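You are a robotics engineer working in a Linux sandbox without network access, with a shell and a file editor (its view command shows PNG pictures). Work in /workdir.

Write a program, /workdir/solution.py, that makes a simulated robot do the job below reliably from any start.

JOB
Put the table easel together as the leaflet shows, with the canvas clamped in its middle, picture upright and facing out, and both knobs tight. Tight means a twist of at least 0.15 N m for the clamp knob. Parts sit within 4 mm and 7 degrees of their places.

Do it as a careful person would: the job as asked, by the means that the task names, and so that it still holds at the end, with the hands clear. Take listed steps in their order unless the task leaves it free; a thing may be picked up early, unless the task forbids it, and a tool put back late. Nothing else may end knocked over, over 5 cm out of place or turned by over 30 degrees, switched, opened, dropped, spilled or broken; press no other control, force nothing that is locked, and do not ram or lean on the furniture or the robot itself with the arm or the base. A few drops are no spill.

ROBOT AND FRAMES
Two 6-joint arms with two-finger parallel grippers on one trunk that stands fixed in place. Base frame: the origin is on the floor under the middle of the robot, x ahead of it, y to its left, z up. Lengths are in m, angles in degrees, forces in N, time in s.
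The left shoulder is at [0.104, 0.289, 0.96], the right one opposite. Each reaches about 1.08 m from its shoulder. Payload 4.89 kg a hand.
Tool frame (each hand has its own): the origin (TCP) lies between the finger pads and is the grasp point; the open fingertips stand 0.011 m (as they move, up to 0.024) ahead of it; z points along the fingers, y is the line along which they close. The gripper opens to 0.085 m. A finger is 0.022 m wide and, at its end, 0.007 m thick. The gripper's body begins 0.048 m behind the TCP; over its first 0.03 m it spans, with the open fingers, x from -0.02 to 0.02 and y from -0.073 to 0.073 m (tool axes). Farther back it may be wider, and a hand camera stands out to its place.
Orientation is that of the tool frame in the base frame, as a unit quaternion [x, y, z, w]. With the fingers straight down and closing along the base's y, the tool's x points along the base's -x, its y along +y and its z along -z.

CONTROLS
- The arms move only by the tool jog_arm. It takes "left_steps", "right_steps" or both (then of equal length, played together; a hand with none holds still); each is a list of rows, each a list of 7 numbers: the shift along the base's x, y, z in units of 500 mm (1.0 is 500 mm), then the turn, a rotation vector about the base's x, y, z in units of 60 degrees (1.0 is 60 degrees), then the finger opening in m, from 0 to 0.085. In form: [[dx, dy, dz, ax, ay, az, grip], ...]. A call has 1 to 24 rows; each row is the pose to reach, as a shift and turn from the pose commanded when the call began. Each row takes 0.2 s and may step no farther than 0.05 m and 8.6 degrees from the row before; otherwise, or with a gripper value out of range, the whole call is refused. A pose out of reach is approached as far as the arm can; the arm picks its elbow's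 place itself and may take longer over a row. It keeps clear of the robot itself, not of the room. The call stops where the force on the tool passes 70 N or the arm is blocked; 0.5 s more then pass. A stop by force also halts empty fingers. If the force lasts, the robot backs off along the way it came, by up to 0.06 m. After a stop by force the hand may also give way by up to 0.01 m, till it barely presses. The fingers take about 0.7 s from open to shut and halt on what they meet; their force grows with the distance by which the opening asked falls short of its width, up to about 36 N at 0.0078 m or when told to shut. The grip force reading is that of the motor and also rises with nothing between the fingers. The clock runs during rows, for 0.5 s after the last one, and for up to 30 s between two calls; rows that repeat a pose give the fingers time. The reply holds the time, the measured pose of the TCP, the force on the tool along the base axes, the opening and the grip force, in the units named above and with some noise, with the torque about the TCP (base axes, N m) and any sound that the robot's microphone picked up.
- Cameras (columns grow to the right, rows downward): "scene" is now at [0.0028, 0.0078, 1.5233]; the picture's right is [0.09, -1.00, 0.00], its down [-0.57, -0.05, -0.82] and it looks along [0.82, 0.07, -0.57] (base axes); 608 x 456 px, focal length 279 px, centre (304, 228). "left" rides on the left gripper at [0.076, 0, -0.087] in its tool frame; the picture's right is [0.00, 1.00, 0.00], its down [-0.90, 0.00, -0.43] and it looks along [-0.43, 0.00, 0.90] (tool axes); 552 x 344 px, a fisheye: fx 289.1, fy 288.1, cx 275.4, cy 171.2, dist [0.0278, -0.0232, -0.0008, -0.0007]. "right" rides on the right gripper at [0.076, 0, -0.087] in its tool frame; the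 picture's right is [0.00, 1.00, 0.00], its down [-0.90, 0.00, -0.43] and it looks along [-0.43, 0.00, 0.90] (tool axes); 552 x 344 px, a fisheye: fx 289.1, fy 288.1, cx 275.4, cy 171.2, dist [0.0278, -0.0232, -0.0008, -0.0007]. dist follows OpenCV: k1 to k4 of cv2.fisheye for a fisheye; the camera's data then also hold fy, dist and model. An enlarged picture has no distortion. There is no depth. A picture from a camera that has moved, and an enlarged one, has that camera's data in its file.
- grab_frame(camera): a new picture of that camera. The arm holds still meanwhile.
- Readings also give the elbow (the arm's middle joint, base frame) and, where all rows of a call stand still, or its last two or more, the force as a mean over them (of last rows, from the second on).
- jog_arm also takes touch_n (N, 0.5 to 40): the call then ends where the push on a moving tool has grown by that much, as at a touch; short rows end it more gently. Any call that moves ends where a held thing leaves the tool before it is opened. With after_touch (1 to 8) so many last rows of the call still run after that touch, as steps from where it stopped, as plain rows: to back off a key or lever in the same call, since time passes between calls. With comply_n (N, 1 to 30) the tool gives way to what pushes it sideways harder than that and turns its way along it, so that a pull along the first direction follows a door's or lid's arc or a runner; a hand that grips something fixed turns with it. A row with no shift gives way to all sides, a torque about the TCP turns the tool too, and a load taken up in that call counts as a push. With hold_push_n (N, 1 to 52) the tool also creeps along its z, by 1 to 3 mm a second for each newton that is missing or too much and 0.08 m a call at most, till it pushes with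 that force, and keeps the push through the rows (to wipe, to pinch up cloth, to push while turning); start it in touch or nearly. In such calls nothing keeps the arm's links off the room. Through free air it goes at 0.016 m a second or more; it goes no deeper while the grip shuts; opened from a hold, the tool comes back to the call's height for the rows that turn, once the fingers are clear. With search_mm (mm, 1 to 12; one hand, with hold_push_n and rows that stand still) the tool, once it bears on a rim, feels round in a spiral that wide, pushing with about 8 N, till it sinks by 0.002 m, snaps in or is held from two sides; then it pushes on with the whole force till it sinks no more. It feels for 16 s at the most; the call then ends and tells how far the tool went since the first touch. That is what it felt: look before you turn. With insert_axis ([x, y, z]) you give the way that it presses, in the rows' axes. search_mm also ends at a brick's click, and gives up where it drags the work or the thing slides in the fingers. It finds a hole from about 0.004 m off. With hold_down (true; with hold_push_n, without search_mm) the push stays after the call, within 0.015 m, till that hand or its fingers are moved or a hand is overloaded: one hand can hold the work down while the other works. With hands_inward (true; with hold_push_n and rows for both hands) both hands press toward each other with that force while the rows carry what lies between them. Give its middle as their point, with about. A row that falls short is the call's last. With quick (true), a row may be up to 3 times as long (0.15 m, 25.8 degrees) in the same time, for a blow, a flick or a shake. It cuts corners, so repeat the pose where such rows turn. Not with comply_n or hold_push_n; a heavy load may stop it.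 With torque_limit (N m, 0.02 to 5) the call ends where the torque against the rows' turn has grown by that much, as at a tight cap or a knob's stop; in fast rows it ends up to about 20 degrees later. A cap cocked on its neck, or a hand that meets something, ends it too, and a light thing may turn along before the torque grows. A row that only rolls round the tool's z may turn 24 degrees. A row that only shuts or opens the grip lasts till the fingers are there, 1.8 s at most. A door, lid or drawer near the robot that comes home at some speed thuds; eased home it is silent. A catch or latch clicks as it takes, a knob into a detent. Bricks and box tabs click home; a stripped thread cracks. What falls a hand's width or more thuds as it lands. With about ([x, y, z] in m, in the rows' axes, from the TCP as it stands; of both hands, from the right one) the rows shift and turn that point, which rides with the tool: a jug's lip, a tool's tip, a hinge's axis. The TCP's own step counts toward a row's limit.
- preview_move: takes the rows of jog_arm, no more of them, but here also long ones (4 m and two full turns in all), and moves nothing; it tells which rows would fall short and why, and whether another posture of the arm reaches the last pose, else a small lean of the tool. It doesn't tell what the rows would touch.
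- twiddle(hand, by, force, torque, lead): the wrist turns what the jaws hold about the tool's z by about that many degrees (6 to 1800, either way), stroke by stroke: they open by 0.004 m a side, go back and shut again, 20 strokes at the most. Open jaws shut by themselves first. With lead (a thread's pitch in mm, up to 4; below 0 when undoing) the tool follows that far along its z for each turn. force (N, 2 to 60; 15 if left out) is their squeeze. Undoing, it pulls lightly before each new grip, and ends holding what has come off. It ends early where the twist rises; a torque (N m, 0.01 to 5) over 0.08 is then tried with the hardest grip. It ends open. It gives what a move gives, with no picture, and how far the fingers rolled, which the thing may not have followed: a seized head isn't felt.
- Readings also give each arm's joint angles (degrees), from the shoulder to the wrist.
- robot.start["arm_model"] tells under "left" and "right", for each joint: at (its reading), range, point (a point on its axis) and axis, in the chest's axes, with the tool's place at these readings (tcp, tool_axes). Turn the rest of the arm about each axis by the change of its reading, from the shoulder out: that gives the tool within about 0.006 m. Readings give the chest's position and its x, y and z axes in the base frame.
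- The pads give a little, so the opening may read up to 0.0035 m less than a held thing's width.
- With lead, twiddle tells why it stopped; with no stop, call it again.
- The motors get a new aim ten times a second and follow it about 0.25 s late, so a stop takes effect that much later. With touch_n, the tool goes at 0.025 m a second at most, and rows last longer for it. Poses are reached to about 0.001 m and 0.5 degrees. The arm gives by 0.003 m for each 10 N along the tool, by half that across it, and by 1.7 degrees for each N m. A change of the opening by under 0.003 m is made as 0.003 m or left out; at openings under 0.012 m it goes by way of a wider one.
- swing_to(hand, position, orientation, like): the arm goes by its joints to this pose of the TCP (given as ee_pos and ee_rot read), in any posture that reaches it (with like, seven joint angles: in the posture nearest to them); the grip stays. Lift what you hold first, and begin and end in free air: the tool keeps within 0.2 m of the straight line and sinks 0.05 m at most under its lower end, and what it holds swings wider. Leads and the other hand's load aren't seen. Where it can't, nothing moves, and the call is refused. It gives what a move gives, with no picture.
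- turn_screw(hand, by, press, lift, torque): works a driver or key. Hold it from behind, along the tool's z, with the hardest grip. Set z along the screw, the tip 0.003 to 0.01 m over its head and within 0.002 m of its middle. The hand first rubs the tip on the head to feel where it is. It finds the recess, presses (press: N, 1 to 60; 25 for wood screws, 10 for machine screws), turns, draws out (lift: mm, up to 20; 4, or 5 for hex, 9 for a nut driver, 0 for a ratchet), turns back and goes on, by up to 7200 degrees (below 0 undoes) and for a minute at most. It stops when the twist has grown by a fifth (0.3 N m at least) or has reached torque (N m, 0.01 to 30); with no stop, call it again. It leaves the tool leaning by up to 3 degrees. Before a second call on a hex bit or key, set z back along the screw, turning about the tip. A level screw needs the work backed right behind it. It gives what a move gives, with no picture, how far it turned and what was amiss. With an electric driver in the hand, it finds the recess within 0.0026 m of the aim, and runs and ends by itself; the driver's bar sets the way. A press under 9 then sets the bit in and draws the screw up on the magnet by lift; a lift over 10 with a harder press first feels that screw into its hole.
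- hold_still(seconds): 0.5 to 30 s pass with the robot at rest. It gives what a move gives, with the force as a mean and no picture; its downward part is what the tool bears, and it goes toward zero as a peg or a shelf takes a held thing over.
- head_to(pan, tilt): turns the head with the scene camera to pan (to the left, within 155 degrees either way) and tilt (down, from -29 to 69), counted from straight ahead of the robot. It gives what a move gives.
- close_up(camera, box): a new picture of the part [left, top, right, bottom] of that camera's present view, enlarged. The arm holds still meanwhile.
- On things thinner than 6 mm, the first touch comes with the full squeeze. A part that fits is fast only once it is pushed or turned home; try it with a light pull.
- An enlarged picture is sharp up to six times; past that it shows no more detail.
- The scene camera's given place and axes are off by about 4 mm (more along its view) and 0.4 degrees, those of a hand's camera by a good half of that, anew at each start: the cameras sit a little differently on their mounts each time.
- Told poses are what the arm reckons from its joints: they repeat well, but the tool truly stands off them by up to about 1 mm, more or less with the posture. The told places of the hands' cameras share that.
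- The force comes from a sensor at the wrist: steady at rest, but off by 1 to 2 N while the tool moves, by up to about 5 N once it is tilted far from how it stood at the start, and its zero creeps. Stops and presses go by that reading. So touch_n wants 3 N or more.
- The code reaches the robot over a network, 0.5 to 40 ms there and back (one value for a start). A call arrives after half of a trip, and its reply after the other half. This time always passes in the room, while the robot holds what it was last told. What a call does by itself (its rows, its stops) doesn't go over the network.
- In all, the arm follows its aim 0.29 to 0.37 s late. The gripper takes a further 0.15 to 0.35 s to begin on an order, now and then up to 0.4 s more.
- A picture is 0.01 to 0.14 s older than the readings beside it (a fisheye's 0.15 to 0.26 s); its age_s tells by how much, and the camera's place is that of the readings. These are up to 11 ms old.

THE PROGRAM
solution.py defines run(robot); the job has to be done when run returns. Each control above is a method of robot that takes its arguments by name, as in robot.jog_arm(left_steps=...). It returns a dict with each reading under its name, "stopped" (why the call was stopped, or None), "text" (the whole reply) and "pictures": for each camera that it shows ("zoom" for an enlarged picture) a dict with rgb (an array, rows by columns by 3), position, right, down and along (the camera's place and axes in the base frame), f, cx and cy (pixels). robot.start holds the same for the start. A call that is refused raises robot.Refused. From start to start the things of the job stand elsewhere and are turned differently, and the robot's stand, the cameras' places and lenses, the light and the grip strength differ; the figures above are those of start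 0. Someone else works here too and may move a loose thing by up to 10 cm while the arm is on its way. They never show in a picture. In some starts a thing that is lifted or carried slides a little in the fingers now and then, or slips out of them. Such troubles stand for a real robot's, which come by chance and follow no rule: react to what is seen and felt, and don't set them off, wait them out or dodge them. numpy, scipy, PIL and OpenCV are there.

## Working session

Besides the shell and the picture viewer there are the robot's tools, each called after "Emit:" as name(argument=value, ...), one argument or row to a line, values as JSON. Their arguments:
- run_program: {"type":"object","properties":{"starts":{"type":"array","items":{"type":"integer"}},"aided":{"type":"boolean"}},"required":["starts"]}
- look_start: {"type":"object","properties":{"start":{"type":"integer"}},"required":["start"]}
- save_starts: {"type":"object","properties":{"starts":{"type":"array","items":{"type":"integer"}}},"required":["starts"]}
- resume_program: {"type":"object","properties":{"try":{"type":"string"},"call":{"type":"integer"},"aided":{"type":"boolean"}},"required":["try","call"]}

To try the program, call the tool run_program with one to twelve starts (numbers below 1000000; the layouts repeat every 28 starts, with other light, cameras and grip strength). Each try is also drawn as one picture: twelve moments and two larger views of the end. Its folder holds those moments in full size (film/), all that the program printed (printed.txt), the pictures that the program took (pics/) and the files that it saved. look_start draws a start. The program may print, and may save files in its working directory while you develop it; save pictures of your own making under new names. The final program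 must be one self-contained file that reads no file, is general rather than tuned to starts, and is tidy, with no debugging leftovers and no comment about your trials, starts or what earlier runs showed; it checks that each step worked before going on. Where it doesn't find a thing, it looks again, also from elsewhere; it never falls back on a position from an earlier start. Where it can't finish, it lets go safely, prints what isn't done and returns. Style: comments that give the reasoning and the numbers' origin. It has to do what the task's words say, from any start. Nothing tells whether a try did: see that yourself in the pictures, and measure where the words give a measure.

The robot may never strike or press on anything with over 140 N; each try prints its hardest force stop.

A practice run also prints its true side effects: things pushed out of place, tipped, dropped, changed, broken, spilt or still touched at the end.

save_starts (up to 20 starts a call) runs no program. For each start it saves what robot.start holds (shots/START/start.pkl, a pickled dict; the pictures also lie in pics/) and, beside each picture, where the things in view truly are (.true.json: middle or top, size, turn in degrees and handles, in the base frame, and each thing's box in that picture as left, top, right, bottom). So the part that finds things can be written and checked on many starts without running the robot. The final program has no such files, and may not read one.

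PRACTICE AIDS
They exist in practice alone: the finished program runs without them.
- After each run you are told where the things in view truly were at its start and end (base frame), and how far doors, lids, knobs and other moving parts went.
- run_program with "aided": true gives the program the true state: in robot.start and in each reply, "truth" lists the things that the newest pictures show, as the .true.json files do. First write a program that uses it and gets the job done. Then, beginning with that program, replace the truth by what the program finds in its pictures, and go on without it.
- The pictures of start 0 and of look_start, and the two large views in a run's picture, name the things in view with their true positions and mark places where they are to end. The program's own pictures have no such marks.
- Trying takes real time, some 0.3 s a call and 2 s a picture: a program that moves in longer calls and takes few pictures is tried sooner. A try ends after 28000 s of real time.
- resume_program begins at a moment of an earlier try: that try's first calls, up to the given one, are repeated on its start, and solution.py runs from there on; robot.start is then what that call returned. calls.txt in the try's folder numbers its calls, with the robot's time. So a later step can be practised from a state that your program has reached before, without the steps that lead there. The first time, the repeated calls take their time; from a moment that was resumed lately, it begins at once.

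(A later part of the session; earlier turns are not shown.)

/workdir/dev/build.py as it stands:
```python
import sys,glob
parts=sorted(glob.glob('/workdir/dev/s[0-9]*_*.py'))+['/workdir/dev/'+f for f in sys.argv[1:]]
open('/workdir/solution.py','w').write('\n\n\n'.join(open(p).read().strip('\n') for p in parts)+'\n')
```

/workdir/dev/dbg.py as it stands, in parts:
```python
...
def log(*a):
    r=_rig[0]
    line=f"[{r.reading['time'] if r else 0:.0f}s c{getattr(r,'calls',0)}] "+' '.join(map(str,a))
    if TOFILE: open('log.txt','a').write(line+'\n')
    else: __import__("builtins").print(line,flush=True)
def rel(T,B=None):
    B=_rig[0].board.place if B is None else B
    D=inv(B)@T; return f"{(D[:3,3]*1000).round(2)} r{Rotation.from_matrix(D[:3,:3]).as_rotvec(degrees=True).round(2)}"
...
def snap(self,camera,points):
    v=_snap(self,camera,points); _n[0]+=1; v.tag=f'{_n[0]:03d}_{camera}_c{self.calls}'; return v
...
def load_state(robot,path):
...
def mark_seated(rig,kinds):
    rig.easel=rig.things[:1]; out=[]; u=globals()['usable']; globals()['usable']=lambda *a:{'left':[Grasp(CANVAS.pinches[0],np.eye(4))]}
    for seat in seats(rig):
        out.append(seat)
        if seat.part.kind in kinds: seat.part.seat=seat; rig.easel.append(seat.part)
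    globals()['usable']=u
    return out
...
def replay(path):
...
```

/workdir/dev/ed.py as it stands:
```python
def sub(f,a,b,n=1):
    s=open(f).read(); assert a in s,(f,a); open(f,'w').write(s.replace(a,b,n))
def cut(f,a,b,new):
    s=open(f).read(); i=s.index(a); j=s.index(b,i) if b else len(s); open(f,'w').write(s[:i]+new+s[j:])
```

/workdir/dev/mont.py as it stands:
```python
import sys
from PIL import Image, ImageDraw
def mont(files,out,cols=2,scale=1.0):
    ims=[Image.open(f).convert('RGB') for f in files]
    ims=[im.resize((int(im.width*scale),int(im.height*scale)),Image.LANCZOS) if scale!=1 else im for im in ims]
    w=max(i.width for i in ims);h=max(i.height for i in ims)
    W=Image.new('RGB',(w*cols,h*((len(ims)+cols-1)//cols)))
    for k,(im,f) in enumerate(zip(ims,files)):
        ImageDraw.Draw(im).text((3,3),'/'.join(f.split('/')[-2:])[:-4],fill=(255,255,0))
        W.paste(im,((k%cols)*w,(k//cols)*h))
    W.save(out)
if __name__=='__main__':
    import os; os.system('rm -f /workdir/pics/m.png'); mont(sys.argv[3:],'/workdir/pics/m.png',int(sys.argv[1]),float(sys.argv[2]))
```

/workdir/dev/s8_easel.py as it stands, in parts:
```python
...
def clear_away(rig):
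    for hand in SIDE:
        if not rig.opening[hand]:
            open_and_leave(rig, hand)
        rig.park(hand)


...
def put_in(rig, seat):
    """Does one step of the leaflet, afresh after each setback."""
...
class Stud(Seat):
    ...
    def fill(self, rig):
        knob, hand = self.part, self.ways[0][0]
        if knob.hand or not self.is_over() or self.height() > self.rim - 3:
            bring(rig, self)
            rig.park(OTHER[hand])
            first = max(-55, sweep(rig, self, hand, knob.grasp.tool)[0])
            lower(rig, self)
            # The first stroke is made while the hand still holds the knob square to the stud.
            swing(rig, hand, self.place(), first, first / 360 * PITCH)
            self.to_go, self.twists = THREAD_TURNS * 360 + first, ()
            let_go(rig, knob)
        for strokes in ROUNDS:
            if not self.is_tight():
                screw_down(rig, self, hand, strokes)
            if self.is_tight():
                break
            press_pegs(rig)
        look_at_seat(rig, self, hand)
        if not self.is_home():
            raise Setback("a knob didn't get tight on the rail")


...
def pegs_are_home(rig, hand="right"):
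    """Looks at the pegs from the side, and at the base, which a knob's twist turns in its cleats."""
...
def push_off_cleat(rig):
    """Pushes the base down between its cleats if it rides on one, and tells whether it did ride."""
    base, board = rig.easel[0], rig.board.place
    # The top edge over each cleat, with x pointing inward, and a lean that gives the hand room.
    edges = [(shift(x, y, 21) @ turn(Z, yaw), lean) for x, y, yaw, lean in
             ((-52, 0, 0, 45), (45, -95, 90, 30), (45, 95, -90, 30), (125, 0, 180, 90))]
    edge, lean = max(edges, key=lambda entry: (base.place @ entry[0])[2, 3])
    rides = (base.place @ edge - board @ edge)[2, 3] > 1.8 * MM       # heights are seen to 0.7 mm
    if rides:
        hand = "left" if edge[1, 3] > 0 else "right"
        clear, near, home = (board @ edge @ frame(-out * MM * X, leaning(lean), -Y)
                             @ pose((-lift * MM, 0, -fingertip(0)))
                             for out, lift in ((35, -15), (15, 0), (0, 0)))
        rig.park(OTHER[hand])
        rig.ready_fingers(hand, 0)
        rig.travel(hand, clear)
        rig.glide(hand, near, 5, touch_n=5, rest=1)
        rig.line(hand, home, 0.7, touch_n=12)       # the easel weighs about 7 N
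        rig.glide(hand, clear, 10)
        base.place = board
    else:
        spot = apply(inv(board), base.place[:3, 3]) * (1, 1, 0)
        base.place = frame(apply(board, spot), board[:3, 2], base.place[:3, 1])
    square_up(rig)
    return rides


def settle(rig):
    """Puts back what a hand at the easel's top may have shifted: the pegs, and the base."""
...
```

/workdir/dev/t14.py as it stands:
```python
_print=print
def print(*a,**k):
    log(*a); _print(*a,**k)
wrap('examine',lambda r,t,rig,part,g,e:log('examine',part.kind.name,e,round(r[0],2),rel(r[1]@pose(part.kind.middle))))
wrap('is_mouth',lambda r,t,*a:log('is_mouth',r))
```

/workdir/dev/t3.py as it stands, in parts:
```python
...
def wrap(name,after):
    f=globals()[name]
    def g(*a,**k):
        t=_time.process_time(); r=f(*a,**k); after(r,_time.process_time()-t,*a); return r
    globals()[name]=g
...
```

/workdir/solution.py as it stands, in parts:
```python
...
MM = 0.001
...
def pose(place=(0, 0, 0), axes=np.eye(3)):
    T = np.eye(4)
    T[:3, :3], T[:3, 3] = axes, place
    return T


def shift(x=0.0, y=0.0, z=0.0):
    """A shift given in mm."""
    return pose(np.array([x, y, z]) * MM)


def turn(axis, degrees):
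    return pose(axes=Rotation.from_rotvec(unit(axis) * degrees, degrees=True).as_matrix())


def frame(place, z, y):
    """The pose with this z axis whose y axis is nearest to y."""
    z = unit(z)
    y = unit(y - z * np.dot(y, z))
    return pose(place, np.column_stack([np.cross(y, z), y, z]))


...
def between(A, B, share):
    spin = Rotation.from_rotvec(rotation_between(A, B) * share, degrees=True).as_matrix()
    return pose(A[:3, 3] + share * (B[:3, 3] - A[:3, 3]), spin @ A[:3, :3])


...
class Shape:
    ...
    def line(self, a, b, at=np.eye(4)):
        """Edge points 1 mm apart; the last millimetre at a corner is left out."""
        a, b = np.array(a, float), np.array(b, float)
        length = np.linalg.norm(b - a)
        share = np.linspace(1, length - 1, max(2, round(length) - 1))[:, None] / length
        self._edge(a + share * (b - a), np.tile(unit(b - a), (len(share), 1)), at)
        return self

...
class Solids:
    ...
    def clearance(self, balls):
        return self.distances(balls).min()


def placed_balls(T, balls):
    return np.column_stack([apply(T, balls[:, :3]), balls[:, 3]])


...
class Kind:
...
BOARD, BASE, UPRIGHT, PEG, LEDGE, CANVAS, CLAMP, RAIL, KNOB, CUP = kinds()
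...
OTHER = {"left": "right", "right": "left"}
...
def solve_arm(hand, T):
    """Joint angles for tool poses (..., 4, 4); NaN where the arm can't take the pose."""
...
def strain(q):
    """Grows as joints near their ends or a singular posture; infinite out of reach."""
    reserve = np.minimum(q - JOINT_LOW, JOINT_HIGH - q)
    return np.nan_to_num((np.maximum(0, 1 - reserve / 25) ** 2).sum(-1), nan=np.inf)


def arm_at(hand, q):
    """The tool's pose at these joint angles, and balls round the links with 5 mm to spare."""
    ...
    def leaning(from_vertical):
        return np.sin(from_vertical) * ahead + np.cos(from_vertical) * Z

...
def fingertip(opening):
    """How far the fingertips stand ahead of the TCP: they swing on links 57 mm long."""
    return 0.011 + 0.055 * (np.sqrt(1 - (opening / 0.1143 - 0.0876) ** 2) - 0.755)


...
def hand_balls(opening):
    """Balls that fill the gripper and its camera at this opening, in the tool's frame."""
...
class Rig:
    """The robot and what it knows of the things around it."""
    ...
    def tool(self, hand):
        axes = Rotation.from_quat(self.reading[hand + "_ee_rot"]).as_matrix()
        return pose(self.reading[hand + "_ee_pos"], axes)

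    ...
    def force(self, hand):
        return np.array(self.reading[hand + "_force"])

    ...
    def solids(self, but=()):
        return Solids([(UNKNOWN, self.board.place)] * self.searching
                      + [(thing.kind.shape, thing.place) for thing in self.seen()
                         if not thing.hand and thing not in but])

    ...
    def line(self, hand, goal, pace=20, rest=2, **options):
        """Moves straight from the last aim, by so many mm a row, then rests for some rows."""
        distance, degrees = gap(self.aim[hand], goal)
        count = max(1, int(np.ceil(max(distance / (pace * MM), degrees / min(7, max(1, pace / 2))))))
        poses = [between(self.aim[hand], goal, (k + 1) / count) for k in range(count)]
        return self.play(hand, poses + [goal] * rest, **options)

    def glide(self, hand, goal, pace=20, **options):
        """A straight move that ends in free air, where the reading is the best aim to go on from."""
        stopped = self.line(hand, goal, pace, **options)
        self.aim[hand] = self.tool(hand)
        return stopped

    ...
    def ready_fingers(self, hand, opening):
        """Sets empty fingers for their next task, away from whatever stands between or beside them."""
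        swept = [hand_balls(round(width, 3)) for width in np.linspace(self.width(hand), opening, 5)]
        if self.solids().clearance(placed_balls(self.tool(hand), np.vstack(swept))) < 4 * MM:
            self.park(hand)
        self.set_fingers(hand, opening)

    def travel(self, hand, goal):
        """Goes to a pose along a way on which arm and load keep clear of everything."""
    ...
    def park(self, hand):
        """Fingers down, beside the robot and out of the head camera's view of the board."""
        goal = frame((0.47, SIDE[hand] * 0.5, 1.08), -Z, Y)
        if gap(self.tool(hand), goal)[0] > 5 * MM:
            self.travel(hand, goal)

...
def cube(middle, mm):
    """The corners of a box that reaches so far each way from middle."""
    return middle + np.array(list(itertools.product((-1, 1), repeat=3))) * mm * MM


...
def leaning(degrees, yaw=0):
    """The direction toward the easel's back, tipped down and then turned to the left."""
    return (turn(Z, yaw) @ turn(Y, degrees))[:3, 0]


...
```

```bash
cd /workdir/dev; cat > /tmp/c.py <<'E'
import sys,glob,time,json,builtins
sys.path.insert(0,'/workdir')
import solution as S
from solution import *
S.SAVE=False
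rig,views,ex=replay('/workdir/runs/039_start2016/r150_base.pkl'); rig.searching=False
B0=rig.board.place.copy(); P0=[t.place for t in rig.things]
for side in (-1,1):
 for x,yaw,lean in itertools.product((0,20,45),(90,75,60,45),(20,30,40,50)):
  o=[]
  for bx,by in ((.785,.201),(.785,.101),(.885,.101),(.885,.201),(.835,.151)):
    D=pose((bx-B0[0,3],by-B0[1,3],0)); rig.board.place=board=D@B0
    for t,p in zip(rig.things,P0): t.place=D@p
    edge=shift(x,95*side,21); hand="left" if side>0 else "right"; w=[]
    sol=rig.solids(but=[rig.things[0],*[t for t in rig.things if t.kind is CUP]])
    for out,lift in ((35,-15),(15,0),(0,0)):
        T=board@edge@shift(y=out*side)@turn(Z,-yaw*side)@frame(0*X,leaning(lean),-Y)@pose((-lift*MM,0,-fingertip(0)))
        q=solve_arm(hand,T)
        if np.isnan(q).any(): w.append((99,-99,-99)); continue
        w.append((round(float(strain(q)),2),round(float(sol.clearance(placed_balls(T,hand_balls(0))))*1000,1),round(float(sol.clearance(arm_at(hand,q)[1]))*1000)))
    w=np.array(w); o.append((float(w[:,0].max()),float(w[:,1].min()),float(w[:,2].min())))
  builtins.print(side,x,yaw,lean,o)
E
python3 build.py dbg.py; PYTHONPATH=.:$PYTHONPATH python3 /tmp/c.py
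```

```text
-1 0 90 20 [(0.37, -1.8, -57.0), (0.46, -1.8, -39.0), (0.46, -1.8, -38.0), (0.54, -1.8, -55.0), (0.43, -1.8, -51.0)]
-1 0 90 30 [(0.05, 10.2, -21.0), (0.07, 10.2, -2.0), (0.08, 10.2, -1.0), (0.08, 10.2, -19.0), (0.07, 10.2, -11.0)]
-1 0 90 40 [(0.0, 10.8, 24.0), (0.0, 10.8, 40.0), (0.0, 10.8, 42.0), (0.03, 10.8, 27.0), (0.0, 10.8, 33.0)]
-1 0 90 50 [(0.0, 11.5, 71.0), (0.0, 11.5, 77.0), (0.0, 11.5, 77.0), (0.13, 11.5, 74.0), (0.0, 11.5, 77.0)]
-1 0 75 20 [(0.04, 5.2, -45.0), (0.19, 5.2, -38.0), (0.2, 5.2, -38.0), (0.14, 5.2, -44.0), (0.12, 5.2, -42.0)]
-1 0 75 30 [(0.0, 11.8, -28.0), (0.01, 11.8, -17.0), (0.01, 11.8, -16.0), (0.0, 11.8, -26.0), (0.0, 11.8, -23.0)]
-1 0 75 40 [(0.0, 12.6, 14.0), (0.0, 12.6, 27.0), (0.0, 12.6, 29.0), (0.0, 12.6, 17.0), (0.0, 12.6, 21.0)]
-1 0 75 50 [(0.0, 13.5, 64.0), (0.0, 13.5, 74.0), (0.0, 13.5, 76.0), (0.0, 13.5, 66.0), (0.0, 13.5, 70.0)]
-1 0 60 20 [(0.39, 5.2, -47.0), (0.15, 5.2, -44.0), (0.13, 5.2, -43.0), (0.37, 5.2, -47.0), (0.24, 5.2, -45.0)]
-1 0 60 30 [(0.13, 11.9, -4.0), (0.01, 11.9, 8.0), (0.0, 11.9, 10.0), (0.09, 11.9, -2.0), (0.04, 11.9, 1.0)]
-1 0 60 40 [(0.03, 13.1, 24.0), (0.0, 13.1, 35.0), (0.0, 13.1, 37.0), (0.01, 13.1, 26.0), (0.0, 13.1, 29.0)]
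-1 0 60 50 [(0.0, 14.4, 68.0), (0.0, 14.4, 77.0), (0.0, 14.4, 79.0), (0.0, 14.4, 70.0), (0.0, 14.4, 73.0)]
-1 0 45 20 [(99.0, -99.0, -99.0), (0.73, 5.2, -37.0), (0.67, 5.2, -36.0), (0.94, 5.2, -46.0), (0.84, 5.2, -41.0)]
-1 0 45 30 [(0.75, 11.9, 1.0), (0.43, 11.9, 8.0), (0.37, 11.9, 11.0), (0.64, 11.9, 2.0), (0.54, 11.9, 4.0)]
-1 0 45 40 [(0.57, 13.1, 49.0), (0.26, 13.1, 53.0), (0.21, 13.1, 55.0), (0.46, 13.1, 50.0), (0.37, 13.1, 51.0)]
-1 0 45 50 [(0.47, 14.4, 86.0), (0.18, 14.4, 94.0), (0.12, 14.4, 96.0), (0.35, 14.4, 88.0), (0.26, 14.4, 90.0)]
-1 20 90 20 [(0.37, -1.8, -56.0), (0.46, -1.8, -39.0), (0.47, -1.8, -38.0), (1.07, -1.8, -55.0), (0.43, -1.8, -51.0)]
-1 20 90 30 [(0.05, 3.9, -21.0), (0.07, 3.9, -2.0), (0.08, 3.9, 0.0), (0.39, 3.9, -18.0), (0.07, 3.9, -11.0)]
-1 20 90 40 [(0.0, 5.1, 25.0), (0.0, 5.1, 41.0), (0.0, 5.1, 42.0), (0.39, 5.1, 27.0), (0.0, 5.1, 33.0)]
-1 20 90 50 [(0.0, 6.4, 72.0), (0.0, 6.4, 73.0), (0.0, 6.4, 73.0), (0.88, 6.4, 73.0), (0.0, 6.4, 73.0)]
-1 20 75 20 [(0.05, 3.0, -45.0), (0.2, 3.0, -38.0), (0.2, 3.0, -38.0), (0.24, 3.0, -44.0), (0.12, 3.0, -42.0)]
-1 20 75 30 [(0.0, 3.9, -27.0), (0.01, 3.9, -17.0), (0.01, 3.9, -16.0), (0.03, 3.9, -26.0), (0.0, 3.9, -23.0)]
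-1 20 75 40 [(0.0, 5.1, 15.0), (0.0, 5.1, 28.0), (0.0, 5.1, 29.0), (0.0, 5.1, 17.0), (0.0, 5.1, 22.0)]
-1 20 75 50 [(0.0, 6.4, 64.0), (0.0, 6.4, 75.0), (0.0, 6.4, 76.0), (0.01, 6.4, 66.0), (0.0, 6.4, 70.0)]
-1 20 60 20 [(0.38, 3.0, -47.0), (0.14, 3.0, -44.0), (0.13, 3.0, -43.0), (0.41, 3.0, -46.0), (0.24, 3.0, -45.0)]
-1 20 60 30 [(0.12, 3.9, -4.0), (0.0, 3.9, 3.0), (0.0, 3.9, 4.0), (0.08, 3.9, -3.0), (0.03, 3.9, -1.0)]
-1 20 60 40 [(0.03, 5.1, 24.0), (0.0, 5.1, 32.0), (0.0, 5.1, 34.0), (0.01, 5.1, 26.0), (0.0, 5.1, 29.0)]
-1 20 60 50 [(0.0, 6.4, 69.0), (0.0, 6.4, 77.0), (0.0, 6.4, 78.0), (0.0, 6.4, 71.0), (0.0, 6.4, 73.0)]
-1 20 45 20 [(1.0, 3.0, -50.0), (0.71, 3.0, -46.0), (0.66, 3.0, -44.0), (0.96, 3.0, -49.0), (0.82, 3.0, -49.0)]
-1 20 45 30 [(0.73, 3.9, 1.0), (0.42, 3.9, 3.0), (0.36, 3.9, 5.0), (0.63, 3.9, 1.0), (0.53, 3.9, 2.0)]
-1 20 45 40 [(0.55, 5.1, 49.0), (0.25, 5.1, 52.0), (0.2, 5.1, 53.0), (0.44, 5.1, 50.0), (0.35, 5.1, 51.0)]
-1 20 45 50 [(0.44, 6.4, 83.0), (0.16, 6.4, 83.0), (0.12, 6.4, 83.0), (0.33, 6.4, 83.0), (0.25, 6.4, 83.0)]
-1 45 90 20 [(0.38, 2.3, -56.0), (0.46, 2.3, -39.0), (0.65, 2.3, -38.0), (99.0, -99.0, -99.0), (0.44, 2.3, -51.0)]
-1 45 90 30 [(0.05, 3.9, -20.0), (0.08, 3.9, -1.0), (0.18, 3.9, 0.0), (99.0, -99.0, -99.0), (0.07, 3.9, -10.0)]
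-1 45 90 40 [(0.0, 5.1, 25.0), (0.0, 5.1, 41.0), (0.12, 5.1, 43.0), (99.0, -99.0, -99.0), (0.0, 5.1, 34.0)]
-1 45 90 50 [(0.0, 6.4, 73.0), (0.0, 6.4, 73.0), (0.28, 6.4, 73.0), (99.0, -99.0, -99.0), (0.0, 6.4, 73.0)]
-1 45 75 20 [(0.05, -1.8, -57.0), (0.2, -1.8, -38.0), (0.24, -1.8, -38.0), (0.81, -1.8, -52.0), (0.12, -1.8, -42.0)]
-1 45 75 30 [(0.0, 3.9, -27.0), (0.01, 3.9, -17.0), (0.01, 3.9, -16.0), (0.19, 3.9, -26.0), (0.0, 3.9, -22.0)]
-1 45 75 40 [(0.0, 5.1, 16.0), (0.0, 5.1, 28.0), (0.0, 5.1, 30.0), (0.12, 5.1, 18.0), (0.0, 5.1, 22.0)]
-1 45 75 50 [(0.0, 6.4, 65.0), (0.0, 6.4, 70.0), (0.0, 6.4, 70.0), (0.38, 6.4, 67.0), (0.0, 6.4, 70.0)]
-1 45 60 20 [(0.36, 3.0, -47.0), (0.14, 3.0, -43.0), (0.16, 3.0, -43.0), (0.51, 3.0, -46.0), (0.23, 3.0, -45.0)]
-1 45 60 30 [(0.11, 3.9, -4.0), (0.0, 3.9, 2.0), (0.0, 3.9, 2.0), (0.11, 3.9, -3.0), (0.03, 3.9, -1.0)]
-1 45 60 40 [(0.02, 5.1, 25.0), (0.0, 5.1, 33.0), (0.0, 5.1, 34.0), (0.01, 5.1, 26.0), (0.0, 5.1, 29.0)]
-1 45 60 50 [(0.0, 6.4, 67.0), (0.0, 6.4, 67.0), (0.0, 6.4, 67.0), (0.01, 6.4, 67.0), (0.0, 6.4, 67.0)]
-1 45 45 20 [(0.97, 3.0, -50.0), (0.7, 3.0, -49.0), (0.67, 3.0, -48.0), (1.0, 3.0, -49.0), (0.8, 3.0, -49.0)]
-1 45 45 30 [(0.7, 3.9, 1.0), (0.4, 3.9, 3.0), (0.35, 3.9, 3.0), (0.62, 3.9, 1.0), (0.51, 3.9, 2.0)]
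-1 45 45 40 [(0.52, 5.1, 49.0), (0.24, 5.1, 52.0), (0.19, 5.1, 53.0), (0.42, 5.1, 50.0), (0.33, 5.1, 51.0)]
-1 45 45 50 [(0.41, 6.4, 65.0), (0.15, 6.4, 65.0), (0.11, 6.4, 65.0), (0.31, 6.4, 65.0), (0.23, 6.4, 65.0)]
1 0 90 20 [(0.12, 5.2, 40.0), (0.29, 5.2, 38.0), (0.32, 5.2, 32.0), (0.17, 5.2, 40.0), (0.22, 5.2, 40.0)]
1 0 90 30 [(0.01, 10.2, 69.0), (0.04, 10.2, 63.0), (0.05, 10.2, 59.0), (0.02, 10.2, 69.0), (0.03, 10.2, 69.0)]
1 0 90 40 [(0.0, 10.8, 96.0), (0.0, 10.8, 93.0), (0.0, 10.8, 90.0), (0.0, 10.8, 96.0), (0.0, 10.8, 96.0)]
1 0 90 50 [(0.0, 11.5, 77.0), (0.0, 11.5, 77.0), (0.0, 11.5, 77.0), (0.0, 11.5, 77.0), (0.0, 11.5, 77.0)]
1 0 75 20 [(0.41, 5.2, 28.0), (0.46, 5.2, -13.0), (0.46, 5.2, -24.0), (0.44, 5.2, 14.0), (0.46, 5.2, 2.0)]
1 0 75 30 [(0.07, 11.8, 58.0), (0.08, 11.8, 27.0), (0.08, 11.8, 21.0), (0.08, 11.8, 48.0), (0.08, 11.8, 38.0)]
1 0 75 40 [(0.0, 12.6, 92.0), (0.0, 12.6, 68.0), (0.0, 12.6, 64.0), (0.0, 12.6, 85.0), (0.0, 12.6, 77.0)]
1 0 75 50 [(0.0, 13.5, 85.0), (0.0, 13.5, 85.0), (0.0, 13.5, 85.0), (0.0, 13.5, 85.0), (0.0, 13.5, 85.0)]
1 0 60 20 [(0.42, -2.8, -1.0), (0.24, -2.8, -38.0), (0.19, -2.8, -44.0), (0.36, -2.8, -17.0), (0.31, -2.8, -27.0)]
1 0 60 30 [(0.06, 11.9, 36.0), (0.01, 11.9, 5.0), (0.01, 11.9, 0.0), (0.04, 11.9, 25.0), (0.03, 11.9, 16.0)]
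1 0 60 40 [(0.0, 13.1, 77.0), (0.0, 13.1, 52.0), (0.0, 13.1, 49.0), (0.0, 13.1, 70.0), (0.0, 13.1, 61.0)]
1 0 60 50 [(0.0, 14.4, 92.0), (0.0, 14.4, 92.0), (0.0, 14.4, 92.0), (0.0, 14.4, 92.0), (0.0, 14.4, 92.0)]
1 0 45 20 [(0.09, -0.6, 11.0), (0.12, -0.6, -11.0), (0.15, -0.6, -14.0), (0.04, -0.6, 2.0), (0.04, -0.6, -4.0)]
1 0 45 30 [(0.0, 11.9, 38.0), (0.0, 11.9, 13.0), (0.01, 11.9, 10.0), (0.0, 11.9, 30.0), (0.0, 11.9, 22.0)]
1 0 45 40 [(0.0, 13.1, 79.0), (0.0, 13.1, 56.0), (0.0, 13.1, 54.0), (0.0, 13.1, 72.0), (0.0, 13.1, 64.0)]
1 0 45 50 [(0.0, 14.4, 98.0), (0.0, 14.4, 98.0), (0.0, 14.4, 98.0), (0.0, 14.4, 98.0), (0.0, 14.4, 98.0)]
1 20 90 20 [(0.13, 3.0, 40.0), (0.3, 3.0, 37.0), (0.33, 3.0, 32.0), (0.18, 3.0, 40.0), (0.23, 3.0, 40.0)]
1 20 90 30 [(0.01, 3.9, 69.0), (0.04, 3.9, 62.0), (0.05, 3.9, 58.0), (0.02, 3.9, 69.0), (0.03, 3.9, 69.0)]
1 20 90 40 [(0.0, 5.1, 93.0), (0.0, 5.1, 92.0), (0.0, 5.1, 89.0), (0.0, 5.1, 93.0), (0.0, 5.1, 93.0)]
1 20 90 50 [(0.0, 6.4, 73.0), (0.0, 6.4, 73.0), (0.0, 6.4, 73.0), (0.0, 6.4, 73.0), (0.0, 6.4, 73.0)]
1 20 75 20 [(0.42, 3.0, 25.0), (0.46, 3.0, -16.0), (0.46, 3.0, -25.0), (0.45, 3.0, 12.0), (0.46, 3.0, -1.0)]
1 20 75 30 [(0.07, 3.9, 55.0), (0.08, 3.9, 26.0), (0.08, 3.9, 20.0), (0.08, 3.9, 46.0), (0.08, 3.9, 37.0)]
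1 20 75 40 [(0.0, 5.1, 90.0), (0.0, 5.1, 67.0), (0.0, 5.1, 63.0), (0.0, 5.1, 84.0), (0.0, 5.1, 76.0)]
1 20 75 50 [(0.0, 6.4, 76.0), (0.0, 6.4, 76.0), (0.0, 6.4, 76.0), (0.0, 6.4, 76.0), (0.0, 6.4, 76.0)]
1 20 60 20 [(0.41, 3.0, -5.0), (0.23, 3.0, -40.0), (0.18, 3.0, -45.0), (0.35, 3.0, -19.0), (0.3, 3.0, -29.0)]
1 20 60 30 [(0.06, 3.9, 34.0), (0.01, 3.9, 4.0), (0.01, 3.9, -1.0), (0.04, 3.9, 24.0), (0.03, 3.9, 14.0)]
1 20 60 40 [(0.0, 5.1, 76.0), (0.0, 5.1, 51.0), (0.0, 5.1, 48.0), (0.0, 5.1, 68.0), (0.0, 5.1, 60.0)]
1 20 60 50 [(0.0, 6.4, 79.0), (0.0, 6.4, 79.0), (0.0, 6.4, 79.0), (0.0, 6.4, 79.0), (0.0, 6.4, 79.0)]
1 20 45 20 [(0.07, -2.8, 6.0), (0.13, -2.8, -12.0), (0.16, -2.8, -15.0), (0.03, -2.8, 1.0), (0.05, -2.8, -5.0)]
1 20 45 30 [(0.0, 3.9, 36.0), (0.0, 3.9, 13.0), (0.01, 3.9, 10.0), (0.0, 3.9, 28.0), (0.0, 3.9, 21.0)]
1 20 45 40 [(0.0, 5.1, 77.0), (0.0, 5.1, 56.0), (0.0, 5.1, 54.0), (0.0, 5.1, 71.0), (0.0, 5.1, 64.0)]
1 20 45 50 [(0.0, 6.4, 82.0), (0.0, 6.4, 82.0), (0.0, 6.4, 82.0), (0.0, 6.4, 82.0), (0.0, 6.4, 82.0)]
1 45 90 20 [(0.15, 3.0, 40.0), (0.31, 3.0, 35.0), (0.34, 3.0, 30.0), (0.56, 3.0, 40.0), (0.24, 3.0, 40.0)]
1 45 90 30 [(0.01, 3.9, 68.0), (0.05, 3.9, 61.0), (0.05, 3.9, 57.0), (0.04, 3.9, 68.0), (0.03, 3.9, 68.0)]
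1 45 90 40 [(0.0, 5.1, 90.0), (0.0, 5.1, 90.0), (0.0, 5.1, 88.0), (0.0, 5.1, 90.0), (0.0, 5.1, 90.0)]
1 45 90 50 [(0.0, 6.4, 73.0), (0.0, 6.4, 73.0), (0.0, 6.4, 73.0), (0.0, 6.4, 73.0), (0.0, 6.4, 73.0)]
1 45 75 20 [(0.43, 3.0, 21.0), (0.46, 3.0, -18.0), (0.46, 3.0, -27.0), (0.45, 3.0, 9.0), (0.46, 3.0, -3.0)]
1 45 75 30 [(0.07, 3.9, 53.0), (0.08, 3.9, 24.0), (0.07, 3.9, 19.0), (0.08, 3.9, 44.0), (0.08, 3.9, 35.0)]
1 45 75 40 [(0.0, 5.1, 88.0), (0.0, 5.1, 66.0), (0.0, 5.1, 62.0), (0.0, 5.1, 82.0), (0.0, 5.1, 74.0)]
1 45 75 50 [(0.0, 6.4, 70.0), (0.0, 6.4, 70.0), (0.0, 6.4, 70.0), (0.0, 6.4, 70.0), (0.0, 6.4, 70.0)]
1 45 60 20 [(0.4, 3.0, -9.0), (0.22, 3.0, -41.0), (0.18, 3.0, -46.0), (0.34, 3.0, -22.0), (0.29, 3.0, -32.0)]
1 45 60 30 [(0.05, 3.9, 31.0), (0.01, 3.9, 3.0), (0.01, 3.9, -2.0), (0.04, 3.9, 22.0), (0.02, 3.9, 12.0)]
1 45 60 40 [(0.0, 5.1, 74.0), (0.0, 5.1, 50.0), (0.0, 5.1, 48.0), (0.0, 5.1, 67.0), (0.0, 5.1, 59.0)]
1 45 60 50 [(0.0, 6.4, 67.0), (0.0, 6.4, 67.0), (0.0, 6.4, 67.0), (0.0, 6.4, 67.0), (0.0, 6.4, 67.0)]
1 45 45 20 [(0.06, 2.1, -14.0), (0.14, 2.1, -27.0), (0.17, 2.1, -29.0), (0.02, 2.1, -18.0), (0.06, 2.1, -23.0)]
1 45 45 30 [(0.0, 3.9, 34.0), (0.0, 3.9, 12.0), (0.01, 3.9, 9.0), (0.0, 3.9, 27.0), (0.0, 3.9, 19.0)]
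1 45 45 40 [(0.0, 5.1, 75.0), (0.0, 5.1, 55.0), (0.0, 5.1, 53.0), (0.0, 5.1, 70.0), (0.0, 5.1, 63.0)]
1 45 45 50 [(0.0, 6.4, 65.0), (0.0, 6.4, 65.0), (0.0, 6.4, 65.0), (0.0, 6.4, 65.0), (0.0, 6.4, 65.0)]
```

```bash
cd /workdir/dev; cat > /tmp/e.py <<'E'
from ed import *
f='s8_easel.py'
cut(f,"    # The top edge over each cleat, with x pointing inward, and a lean","        rig.park(OTHER[hand])\n        rig.ready_fingers(hand, 0)\n        rig.travel(hand, clear)\n        rig.glide(hand, near, 5, touch_n=5, rest=1)\n        rig.line(hand, home",
'''    # The base's top edge over each cleat, with x pointing inward.
    edges = [shift(x, y, 21) @ turn(Z, yaw)
             for x, y, yaw in ((-52, 0, 0), (45, -95, 90), (45, 95, -90), (125, 0, 180))]
    edge = max(edges, key=lambda edge: (base.place @ edge)[2, 3])
    rides = (base.place @ edge - board @ edge)[2, 3] > 1.8 * MM       # heights are seen to 0.7 mm
    if rides:
        # The flat ends of the shut fingers meet that edge aslant and push it inward and down.
        hand = "left" if edge[1, 3] > 0 else "right"
        clear, near, home = (board @ edge @ frame(-out * MM * X, leaning(45), -Y)
                             @ pose((-lift * MM, 0, -fingertip(0)))
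                             for out, lift in ((35, -15), (15, 0), (0, 0)))
''')
E
PYTHONPATH=. python3 /tmp/e.py; sed -n '/^def push_off_cleat/,/^def settle/p' s8_easel.py
cat > t15.py <<'E'
wrap('push_off_cleat',lambda r,t,rig:log('push_off_cleat',r,rig.force('right'),rig.force('left')))
def run(robot):
    rig=load_state(robot,'/workdir/runs/039_start2016/state9.pkl')
    ss=mark_seated(rig,(UPRIGHT,PEG,LEDGE,CANVAS,CLAMP,RAIL,KNOB))
    settle(rig)
    put_in(rig,ss[-1]); clear_away(rig)
E
grep -n "saved state" ../runs/039_start2016/log.txt; python3 build.py dbg.py t3.py t5.py t14.py t15.py; python3 -c "import ast;ast.parse(open('/workdir/solution.py').read())"
```

```text
def push_off_cleat(rig):
    """Pushes the base down between its cleats if it rides on one, and tells whether it did ride."""
    base, board = rig.easel[0], rig.board.place
    # The base's top edge over each cleat, with x pointing inward.
    edges = [shift(x, y, 21) @ turn(Z, yaw)
             for x, y, yaw in ((-52, 0, 0), (45, -95, 90), (45, 95, -90), (125, 0, 180))]
    edge = max(edges, key=lambda edge: (base.place @ edge)[2, 3])
    rides = (base.place @ edge - board @ edge)[2, 3] > 1.8 * MM       # heights are seen to 0.7 mm
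    if rides:
        # The flat ends of the shut fingers meet that edge aslant and push it inward and down.
        hand = "left" if edge[1, 3] > 0 else "right"
        clear, near, home = (board @ edge @ frame(-out * MM * X, leaning(45), -Y)
                             @ pose((-lift * MM, 0, -fingertip(0)))
                             for out, lift in ((35, -15), (15, 0), (0, 0)))
        rig.park(OTHER[hand])
        rig.ready_fingers(hand, 0)
        rig.travel(hand, clear)
        rig.glide(hand, near, 5, touch_n=5, rest=1)
        rig.line(hand, home, 0.7, touch_n=12)       # the easel weighs about 7 N
        rig.glide(hand, clear, 10)
        base.place = board
    else:
        spot = apply(inv(board), base.place[:3, 3]) * (1, 1, 0)
        base.place = frame(apply(board, spot), board[:3, 2], base.place[:3, 1])
    square_up(rig)
    return rides


def settle(rig):
6:[187s c66] saved state.pkl
48:[332s c126] saved state0.pkl
65:[398s c159] saved state1.pkl
80:[456s c188] saved state2.pkl
95:[515s c215] saved state3.pkl
123:[677s c286] saved state4.pkl
137:[736s c318] saved state5.pkl
165:[872s c385] saved state6.pkl
186:[981s c439] saved state7.pkl
241:[1406s c648] saved state8.pkl
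363:[1945s c916] saved state9.pkl
388:[2062s c975] saved state10.pkl
```

Emit:
resume_program(
  try="039_start2016",
  call=916,
  aided=true,
)

```text
start 2016: the program ran to its end; ended at 2290 s after 158 calls; force stops 0; side effects: none; picture: runs/040_start2016/film.png
truly, at the start (base frame, m): easel upright middle [0.785, 0.406, 0.757], turned -90.0 degrees; ledge peg middle [0.665, 0.251, 0.768], turned -90.0 degrees; easel upright middle [0.785, 0.346, 0.757], turned -90.0 degrees; ledge peg middle [0.665, 0.151, 0.768], turned -90.0 degrees; easel ledge middle [0.755, 0.477, 0.753], turned 0.0 degrees; painted canvas middle [0.895, -0.079, 0.807], turned -90.0 degrees; canvas clamp middle [0.754, -0.134, 0.753], turned -106.0 degrees; easel top rail middle [0.755, 0.566, 0.748], turned 0.0 degrees; rinsing cup middle [0.737, 0.008, 0.763], turned -155.0 degrees; clamp knob middle [0.637, -0.103, 0.75], turned 14.0 degrees; clamp knob middle [0.966, -0.073, 0.738], turned 163.0 degrees; easel base middle [0.822, 0.201, 0.776], turned -90.0 degrees; easel parts board middle [0.785, 0.201, 0.75], turned -90.0 degrees; manikin hand middle [0.755, -0.284, 0.764], turned -90.0 degrees
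truly, at the end (base frame, m): easel upright middle [0.856, 0.257, 0.916], turned -90.0 degrees; ledge peg middle [0.838, 0.255, 0.846], turned 85.0 degrees; easel upright middle [0.857, 0.147, 0.919], turned -90.0 degrees; ledge peg middle [0.839, 0.146, 0.848], turned 85.0 degrees; easel ledge middle [0.839, 0.201, 0.866], turned -90.0 degrees; painted canvas middle [0.845, 0.2, 0.936], turned -90.0 degrees; canvas clamp middle [0.864, 0.204, 1.002], turned -90.0 degrees; easel top rail middle [0.881, 0.205, 1.046], turned -90.0 degrees; rinsing cup middle [0.762, 0.199, 0.776], turned 26.0 degrees; clamp knob middle [0.883, 0.151, 1.061], turned -14.0 degrees; clamp knob middle [0.883, 0.26, 1.059], turned 91.0 degrees; manikin waist middle [0.673, -0.379, 0.751], turned -90.0 degrees; manikin upper arm middle [0.755, -0.414, 0.776], turned -90.0 degrees; manikin upper arm middle [0.755, -0.644, 0.776], turned -90.0 degrees
The base stays up on one of its cleats.
```

```bash
cd /workdir/runs/040_start2016; cat log.txt | cut -c1-250; ls
```

```text
[1956s c923] STOP jog_arm stopped in row 19 (left hand): the force on the tool changed by as much as was asked; the commanded pose now lies on the row's line, as far along as the tool go
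[1965s c927] STOP jog_arm stopped in row 20 (left hand): the force on the tool changed by as much as was asked; the commanded pose now lies on the row's line, as far along as the tool go
[1972s c928] pressed pegs
[1984s c935] pegs home True ['[ 0.06  0.12 -0.55] r[-0.42 -0.41 -0.  ]', '[ 0.01 -0.09 -0.93] r[ 0.24 -0.06  0.  ]'] base [-0.7  -4.27  1.24] r[-1.17  0.03  0.54]
[2010s c944] push_off_cleat True [-1.3 -0.6  1. ] [ 0.4 -0.1  1. ]
[2019s c949] STOP jog_arm stopped in row 20 (left hand): the force on the tool changed by as much as was asked; the commanded pose now lies on the row's line, as far along as the tool go
[2029s c953] STOP jog_arm stopped in row 20 (left hand): the force on the tool changed by as much as was asked; the commanded pose now lies on the row's line, as far along as the tool go
[2035s c954] pressed pegs
[2053s c964] pegs home True ['[ 0.25  0.49 -0.56] r[ 0.22  0.04 -0.  ]', '[ 0.09 -0.18 -0.72] r[ 0.36 -0.14  0.  ]'] base [-0.72 -2.88  1.35] r[-1.18  0.03  0.34]
[2081s c976] push_off_cleat True [-1.2 -0.8  1.2] [0.2 0.2 0.6]
[2089s c981] STOP jog_arm stopped in row 21 (left hand): the force on the tool changed by as much as was asked; the commanded pose now lies on the row's line, as far along as the tool go
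[2100s c985] STOP jog_arm stopped in row 20 (left hand): the force on the tool changed by as much as was asked; the commanded pose now lies on the row's line, as far along as the tool go
[2106s c986] pressed pegs
[2124s c996] pegs home True ['[ 0.2   0.59 -0.68] r[0.22 0.3  0.  ]', '[ 0.01 -0.18 -0.88] r[0.29 0.02 0.  ]'] base [-0.87 -2.7   1.29] r[-1.17  0.03  0.31]
[2152s c1007] push_off_cleat True [-1.1 -0.7  1.3] [0.1 0.2 0.9]
[2160s c1012] STOP jog_arm stopped in row 20 (left hand): the force on the tool changed by as much as was asked; the commanded pose now lies on the row's line, as far along as the tool go
[2170s c1016] STOP jog_arm stopped in row 21 (left hand): the force on the tool changed by as much as was asked; the commanded pose now lies on the row's line, as far along as the tool go
[2177s c1017] pressed pegs
[2194s c1027] pegs home True ['[ 0.21  0.43 -0.76] r[0.32 0.15 0.  ]', '[-0.08 -0.14 -0.88] r[0.39 0.11 0.  ]'] base [-1.23 -3.01  1.39] r[-1.19  0.02  0.2 ]
[2220s c1038] push_off_cleat True [-1.1 -0.8  0.9] [0.1 0.4 1. ]
[2220s c1038] The base stays up on one of its cleats.
[2223s c1040] see_lying [ -48.57 -188.9     1.24] r[  0.48  -1.2  -15.46]
[2223s c1040] is_mouth True
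[2223s c1040] == usable cup {'left': [0.2, 0.4, 0.55], 'right': [0.2, 0.2, 0.4, 0.4, 0.55, 0.62]} 0.1s
[2223s c1040] pick ('right', 0.04, '[ 4.81  1.29 41.67] r[  20.9  -158.76    3.69]', array([0., 0., 1.]), 'skew', 0, 'passes', 0) 0.0s
[2228s c1043] see_lying [ -48.82 -188.73    2.09] r[  0.01  -0.52 -15.64]
[2235s c1046] take True right 0.0387 27.4 [ 0.18 -0.   -0.11] r[-0.    0.21 -0.  ]
[2251s c1053]   carry [ 0.25  0.17 21.75] r[ 0.1   0.06 -0.15] F[-0.2 -1.4 -0.3] T[0.19 0.   0.07]
[2255s c1057] see_held 0.86 [(0.8, 134.0), (0.9, 255.0), (0.73, 18.0)] grasp [-5.02 -0.12 44.68] r[177.28   0.02  30.72]
[2255s c1057]   joint [ 0.81  2.3  18.57] r[ 0.23 -0.51 -0.93] F[ 0.18 -1.5  -0.2 ] T[0.21 0.07 0.07] []
[2259s c1058]   carry [-0.08 -0.05 20.61] r[0.17 0.07 0.1 ] F[-0.21 -1.3  -0.5 ] T[0.17 0.01 0.04]
[2260s c1059]   carry [ 0.04 -0.3   9.61] r[-0.3   0.07  0.13] F[-0.32 -1.4   0.1 ] T[0.21 0.02 0.07]
[2264s c1060]   slide [ 0.17 -0.18  1.31] r[-0.3   0.07  0.13] F[-0.42 -1.29 -0.1 ] T[ 0.18 -0.01  0.06]
[2264s c1061] STOP jog_arm stopped in row 7 (right hand): the force on the tool changed by as much as was asked; the commanded pose now lies on the row's line, as far along as the tool go
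[2266s c1061]   slide [ 0.07 -0.17  0.51] r[-0.42  0.08  0.11] F[-0.12 -1.2   0.8 ] T[ 0.18 -0.02  0.07]
[2283s c1071] see_lying [-21.64  -2.92  14.11] r[-1.42 -0.28  0.84]
[2283s c1071] is_mouth True
[2283s c1071] DONE cup cpu 9
[2283s c1071] saved state0.pkl
calls.txt
film
film.png
log.txt
pics
printed.txt
r001_base.pkl
r004_base.pkl
r007_base.pkl
r010_base.pkl
r013_cup.pkl
r014_cup.pkl
r015_cup.pkl
r018_base.pkl
r021_cup.pkl
solution.py
state0.pkl
v001_left_c933.jpg
v002_right_c934.jpg
v003_scene_c935.jpg
v004_left_c962.jpg
v005_right_c963.jpg
v006_scene_c964.jpg
v007_left_c994.jpg
v008_right_c995.jpg
v009_scene_c996.jpg
v010_left_c1025.jpg
v011_right_c1026.jpg
v012_scene_c1027.jpg
v013_right_c1040.jpg
v014_right_c1043.jpg
v015_left_c1055.jpg
v016_right_c1056.jpg
v017_scene_c1057.jpg
v018_left_c1064.jpg
v019_right_c1065.jpg
v020_scene_c1066.jpg
v021_left_c1071.jpg
```

View /workdir/runs/040_start2016/film.png

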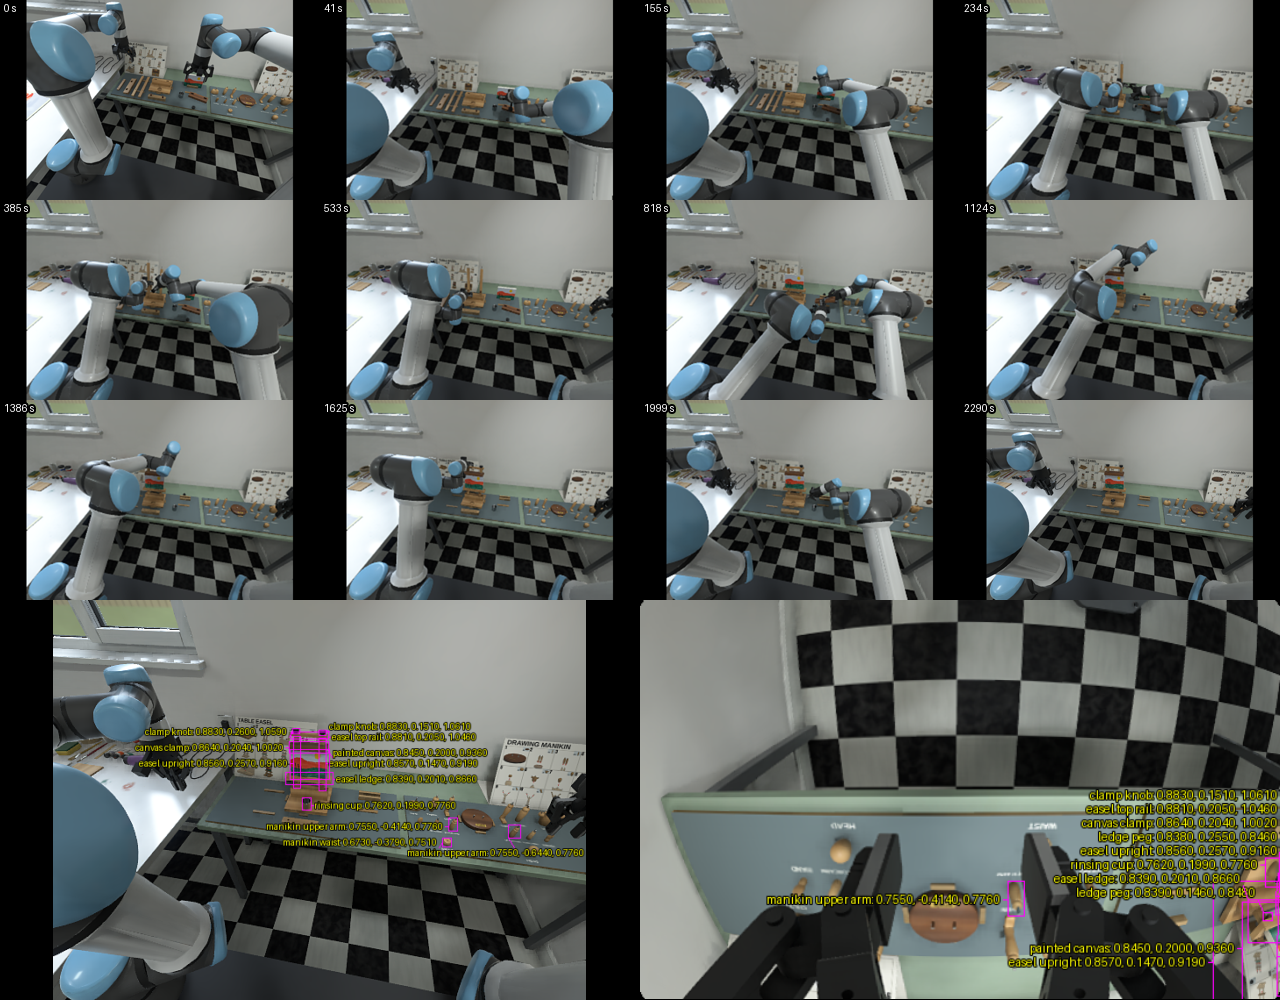

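```bash
cd /workdir/runs/040_start2016; sed -n 936,946p calls.txt | cut -c1-400; ls pics | head -40; cd /workdir/dev; PYTHONPATH=.:$PYTHONPATH python3 mont.py 2 1.0 ../runs/040_start2016/v005_right_c963.jpg ../runs/040_start2016/v006_scene_c964.jpg ../runs/040_start2016/v018_left_c1064.jpg ../runs/040_start2016/v019_right_c1065.jpg
```

```text
936 1989.0 s jog_arm
937 1992.3 s jog_arm
938 1993.2 s jog_arm
939 1998.6 s jog_arm
940 2000.5 s jog_arm
941 2001.7 s jog_arm
942 2003.1 s jog_arm
943 2008.6 s jog_arm
944 2010.2 s jog_arm
945 2011.0 s jog_arm
946 2015.7 s jog_arm
1022_zoom.json
1022_zoom.png
1023_zoom.json
1023_zoom.png
1024_zoom.json
1024_zoom.png
1055_zoom.json
1055_zoom.png
1056_zoom.json
1056_zoom.png
1057_zoom.json
1057_zoom.png
1086_zoom.json
1086_zoom.png
1087_zoom.json
1087_zoom.png
1088_zoom.json
1088_zoom.png
1102_zoom.json
1102_zoom.png
1105_zoom.json
1105_zoom.png
1117_zoom.json
1117_zoom.png
1118_zoom.json
1118_zoom.png
1119_zoom.json
1119_zoom.png
1126_zoom.json
1126_zoom.png
1127_zoom.json
1127_zoom.png
1128_zoom.json
1128_zoom.png
1133_zoom.json
1133_zoom.png
975_zoom.json
975_zoom.png
992_zoom.json
992_zoom.png
```

View /workdir/pics/m.png

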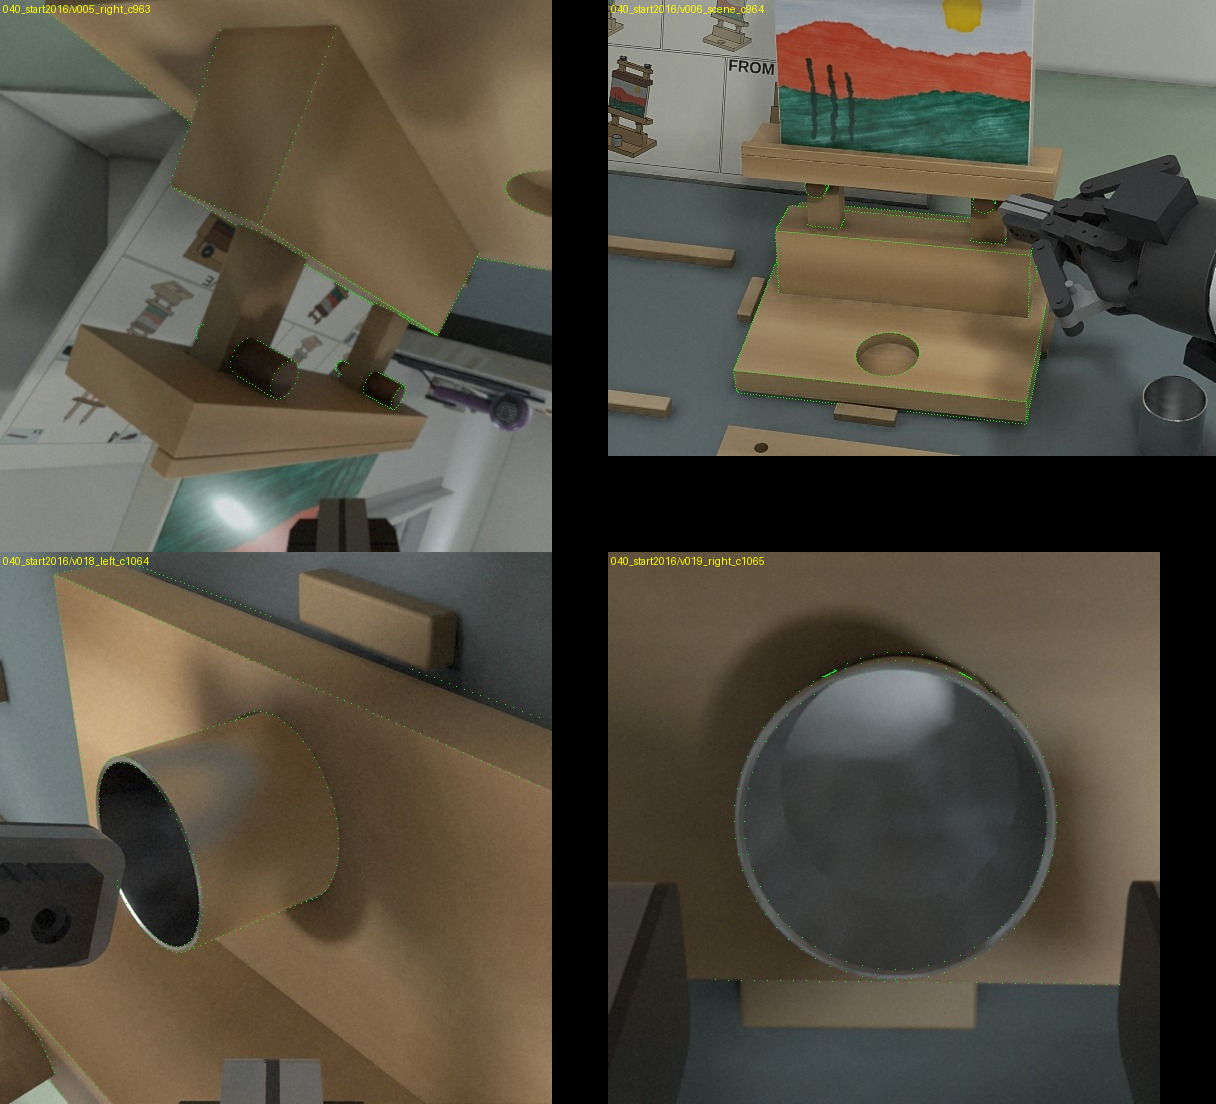

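```bash
cd /workdir/dev; cat > /tmp/e.py <<'E'
from ed import *
f='s8_easel.py'
sub(f,"clear, near, home = (board @ edge","clear, near, past = (board @ edge")
sub(f,"((35, -15), (15, 0), (0, 0)))","((35, -15), (15, 0), (-8, 0)))")
sub(f,"rig.line(hand, home, 0.7, touch_n=12)       # the easel weighs about 7 N","rig.line(hand, past, 0.7, touch_n=15)       # the easel weighs about 7 N")
E
PYTHONPATH=. python3 /tmp/e.py
cat > t15.py <<'E'
wrap('push_off_cleat',lambda r,t,rig:log('push_off_cleat',r))
_line=Rig.line
def line(self,hand,goal,pace=20,rest=2,**o):
    if o.get('touch_n')==15:
        a=self.aim[hand]; F=self.force(hand)
        for k in range(1,13):
            r=_line(self,hand,between(a,goal,k/12),pace,rest,**o)
            log('  push',rel(self.tool(hand)@pose((0,0,fingertip(0)))),(self.force(hand)-F).round(1))
            if k==9: self.snap('scene',cube(self.tool(hand)[:3,3],60))
            if np.linalg.norm(self.force(hand)-F)>18: break
        return r
    return _line(self,hand,goal,pace,rest,**o)
Rig.line=line
def run(robot):
    rig=load_state(robot,'/workdir/runs/039_start2016/state9.pkl')
    ss=mark_seated(rig,(UPRIGHT,PEG,LEDGE,CANVAS,CLAMP,RAIL,KNOB))
    pegs_are_home(rig); push_off_cleat(rig); pegs_are_home(rig)
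    clear_away(rig)
E
python3 build.py dbg.py t3.py t5.py t14.py t15.py; python3 -c "import ast;ast.parse(open('/workdir/solution.py').read())"
```

```text
(no output)
```

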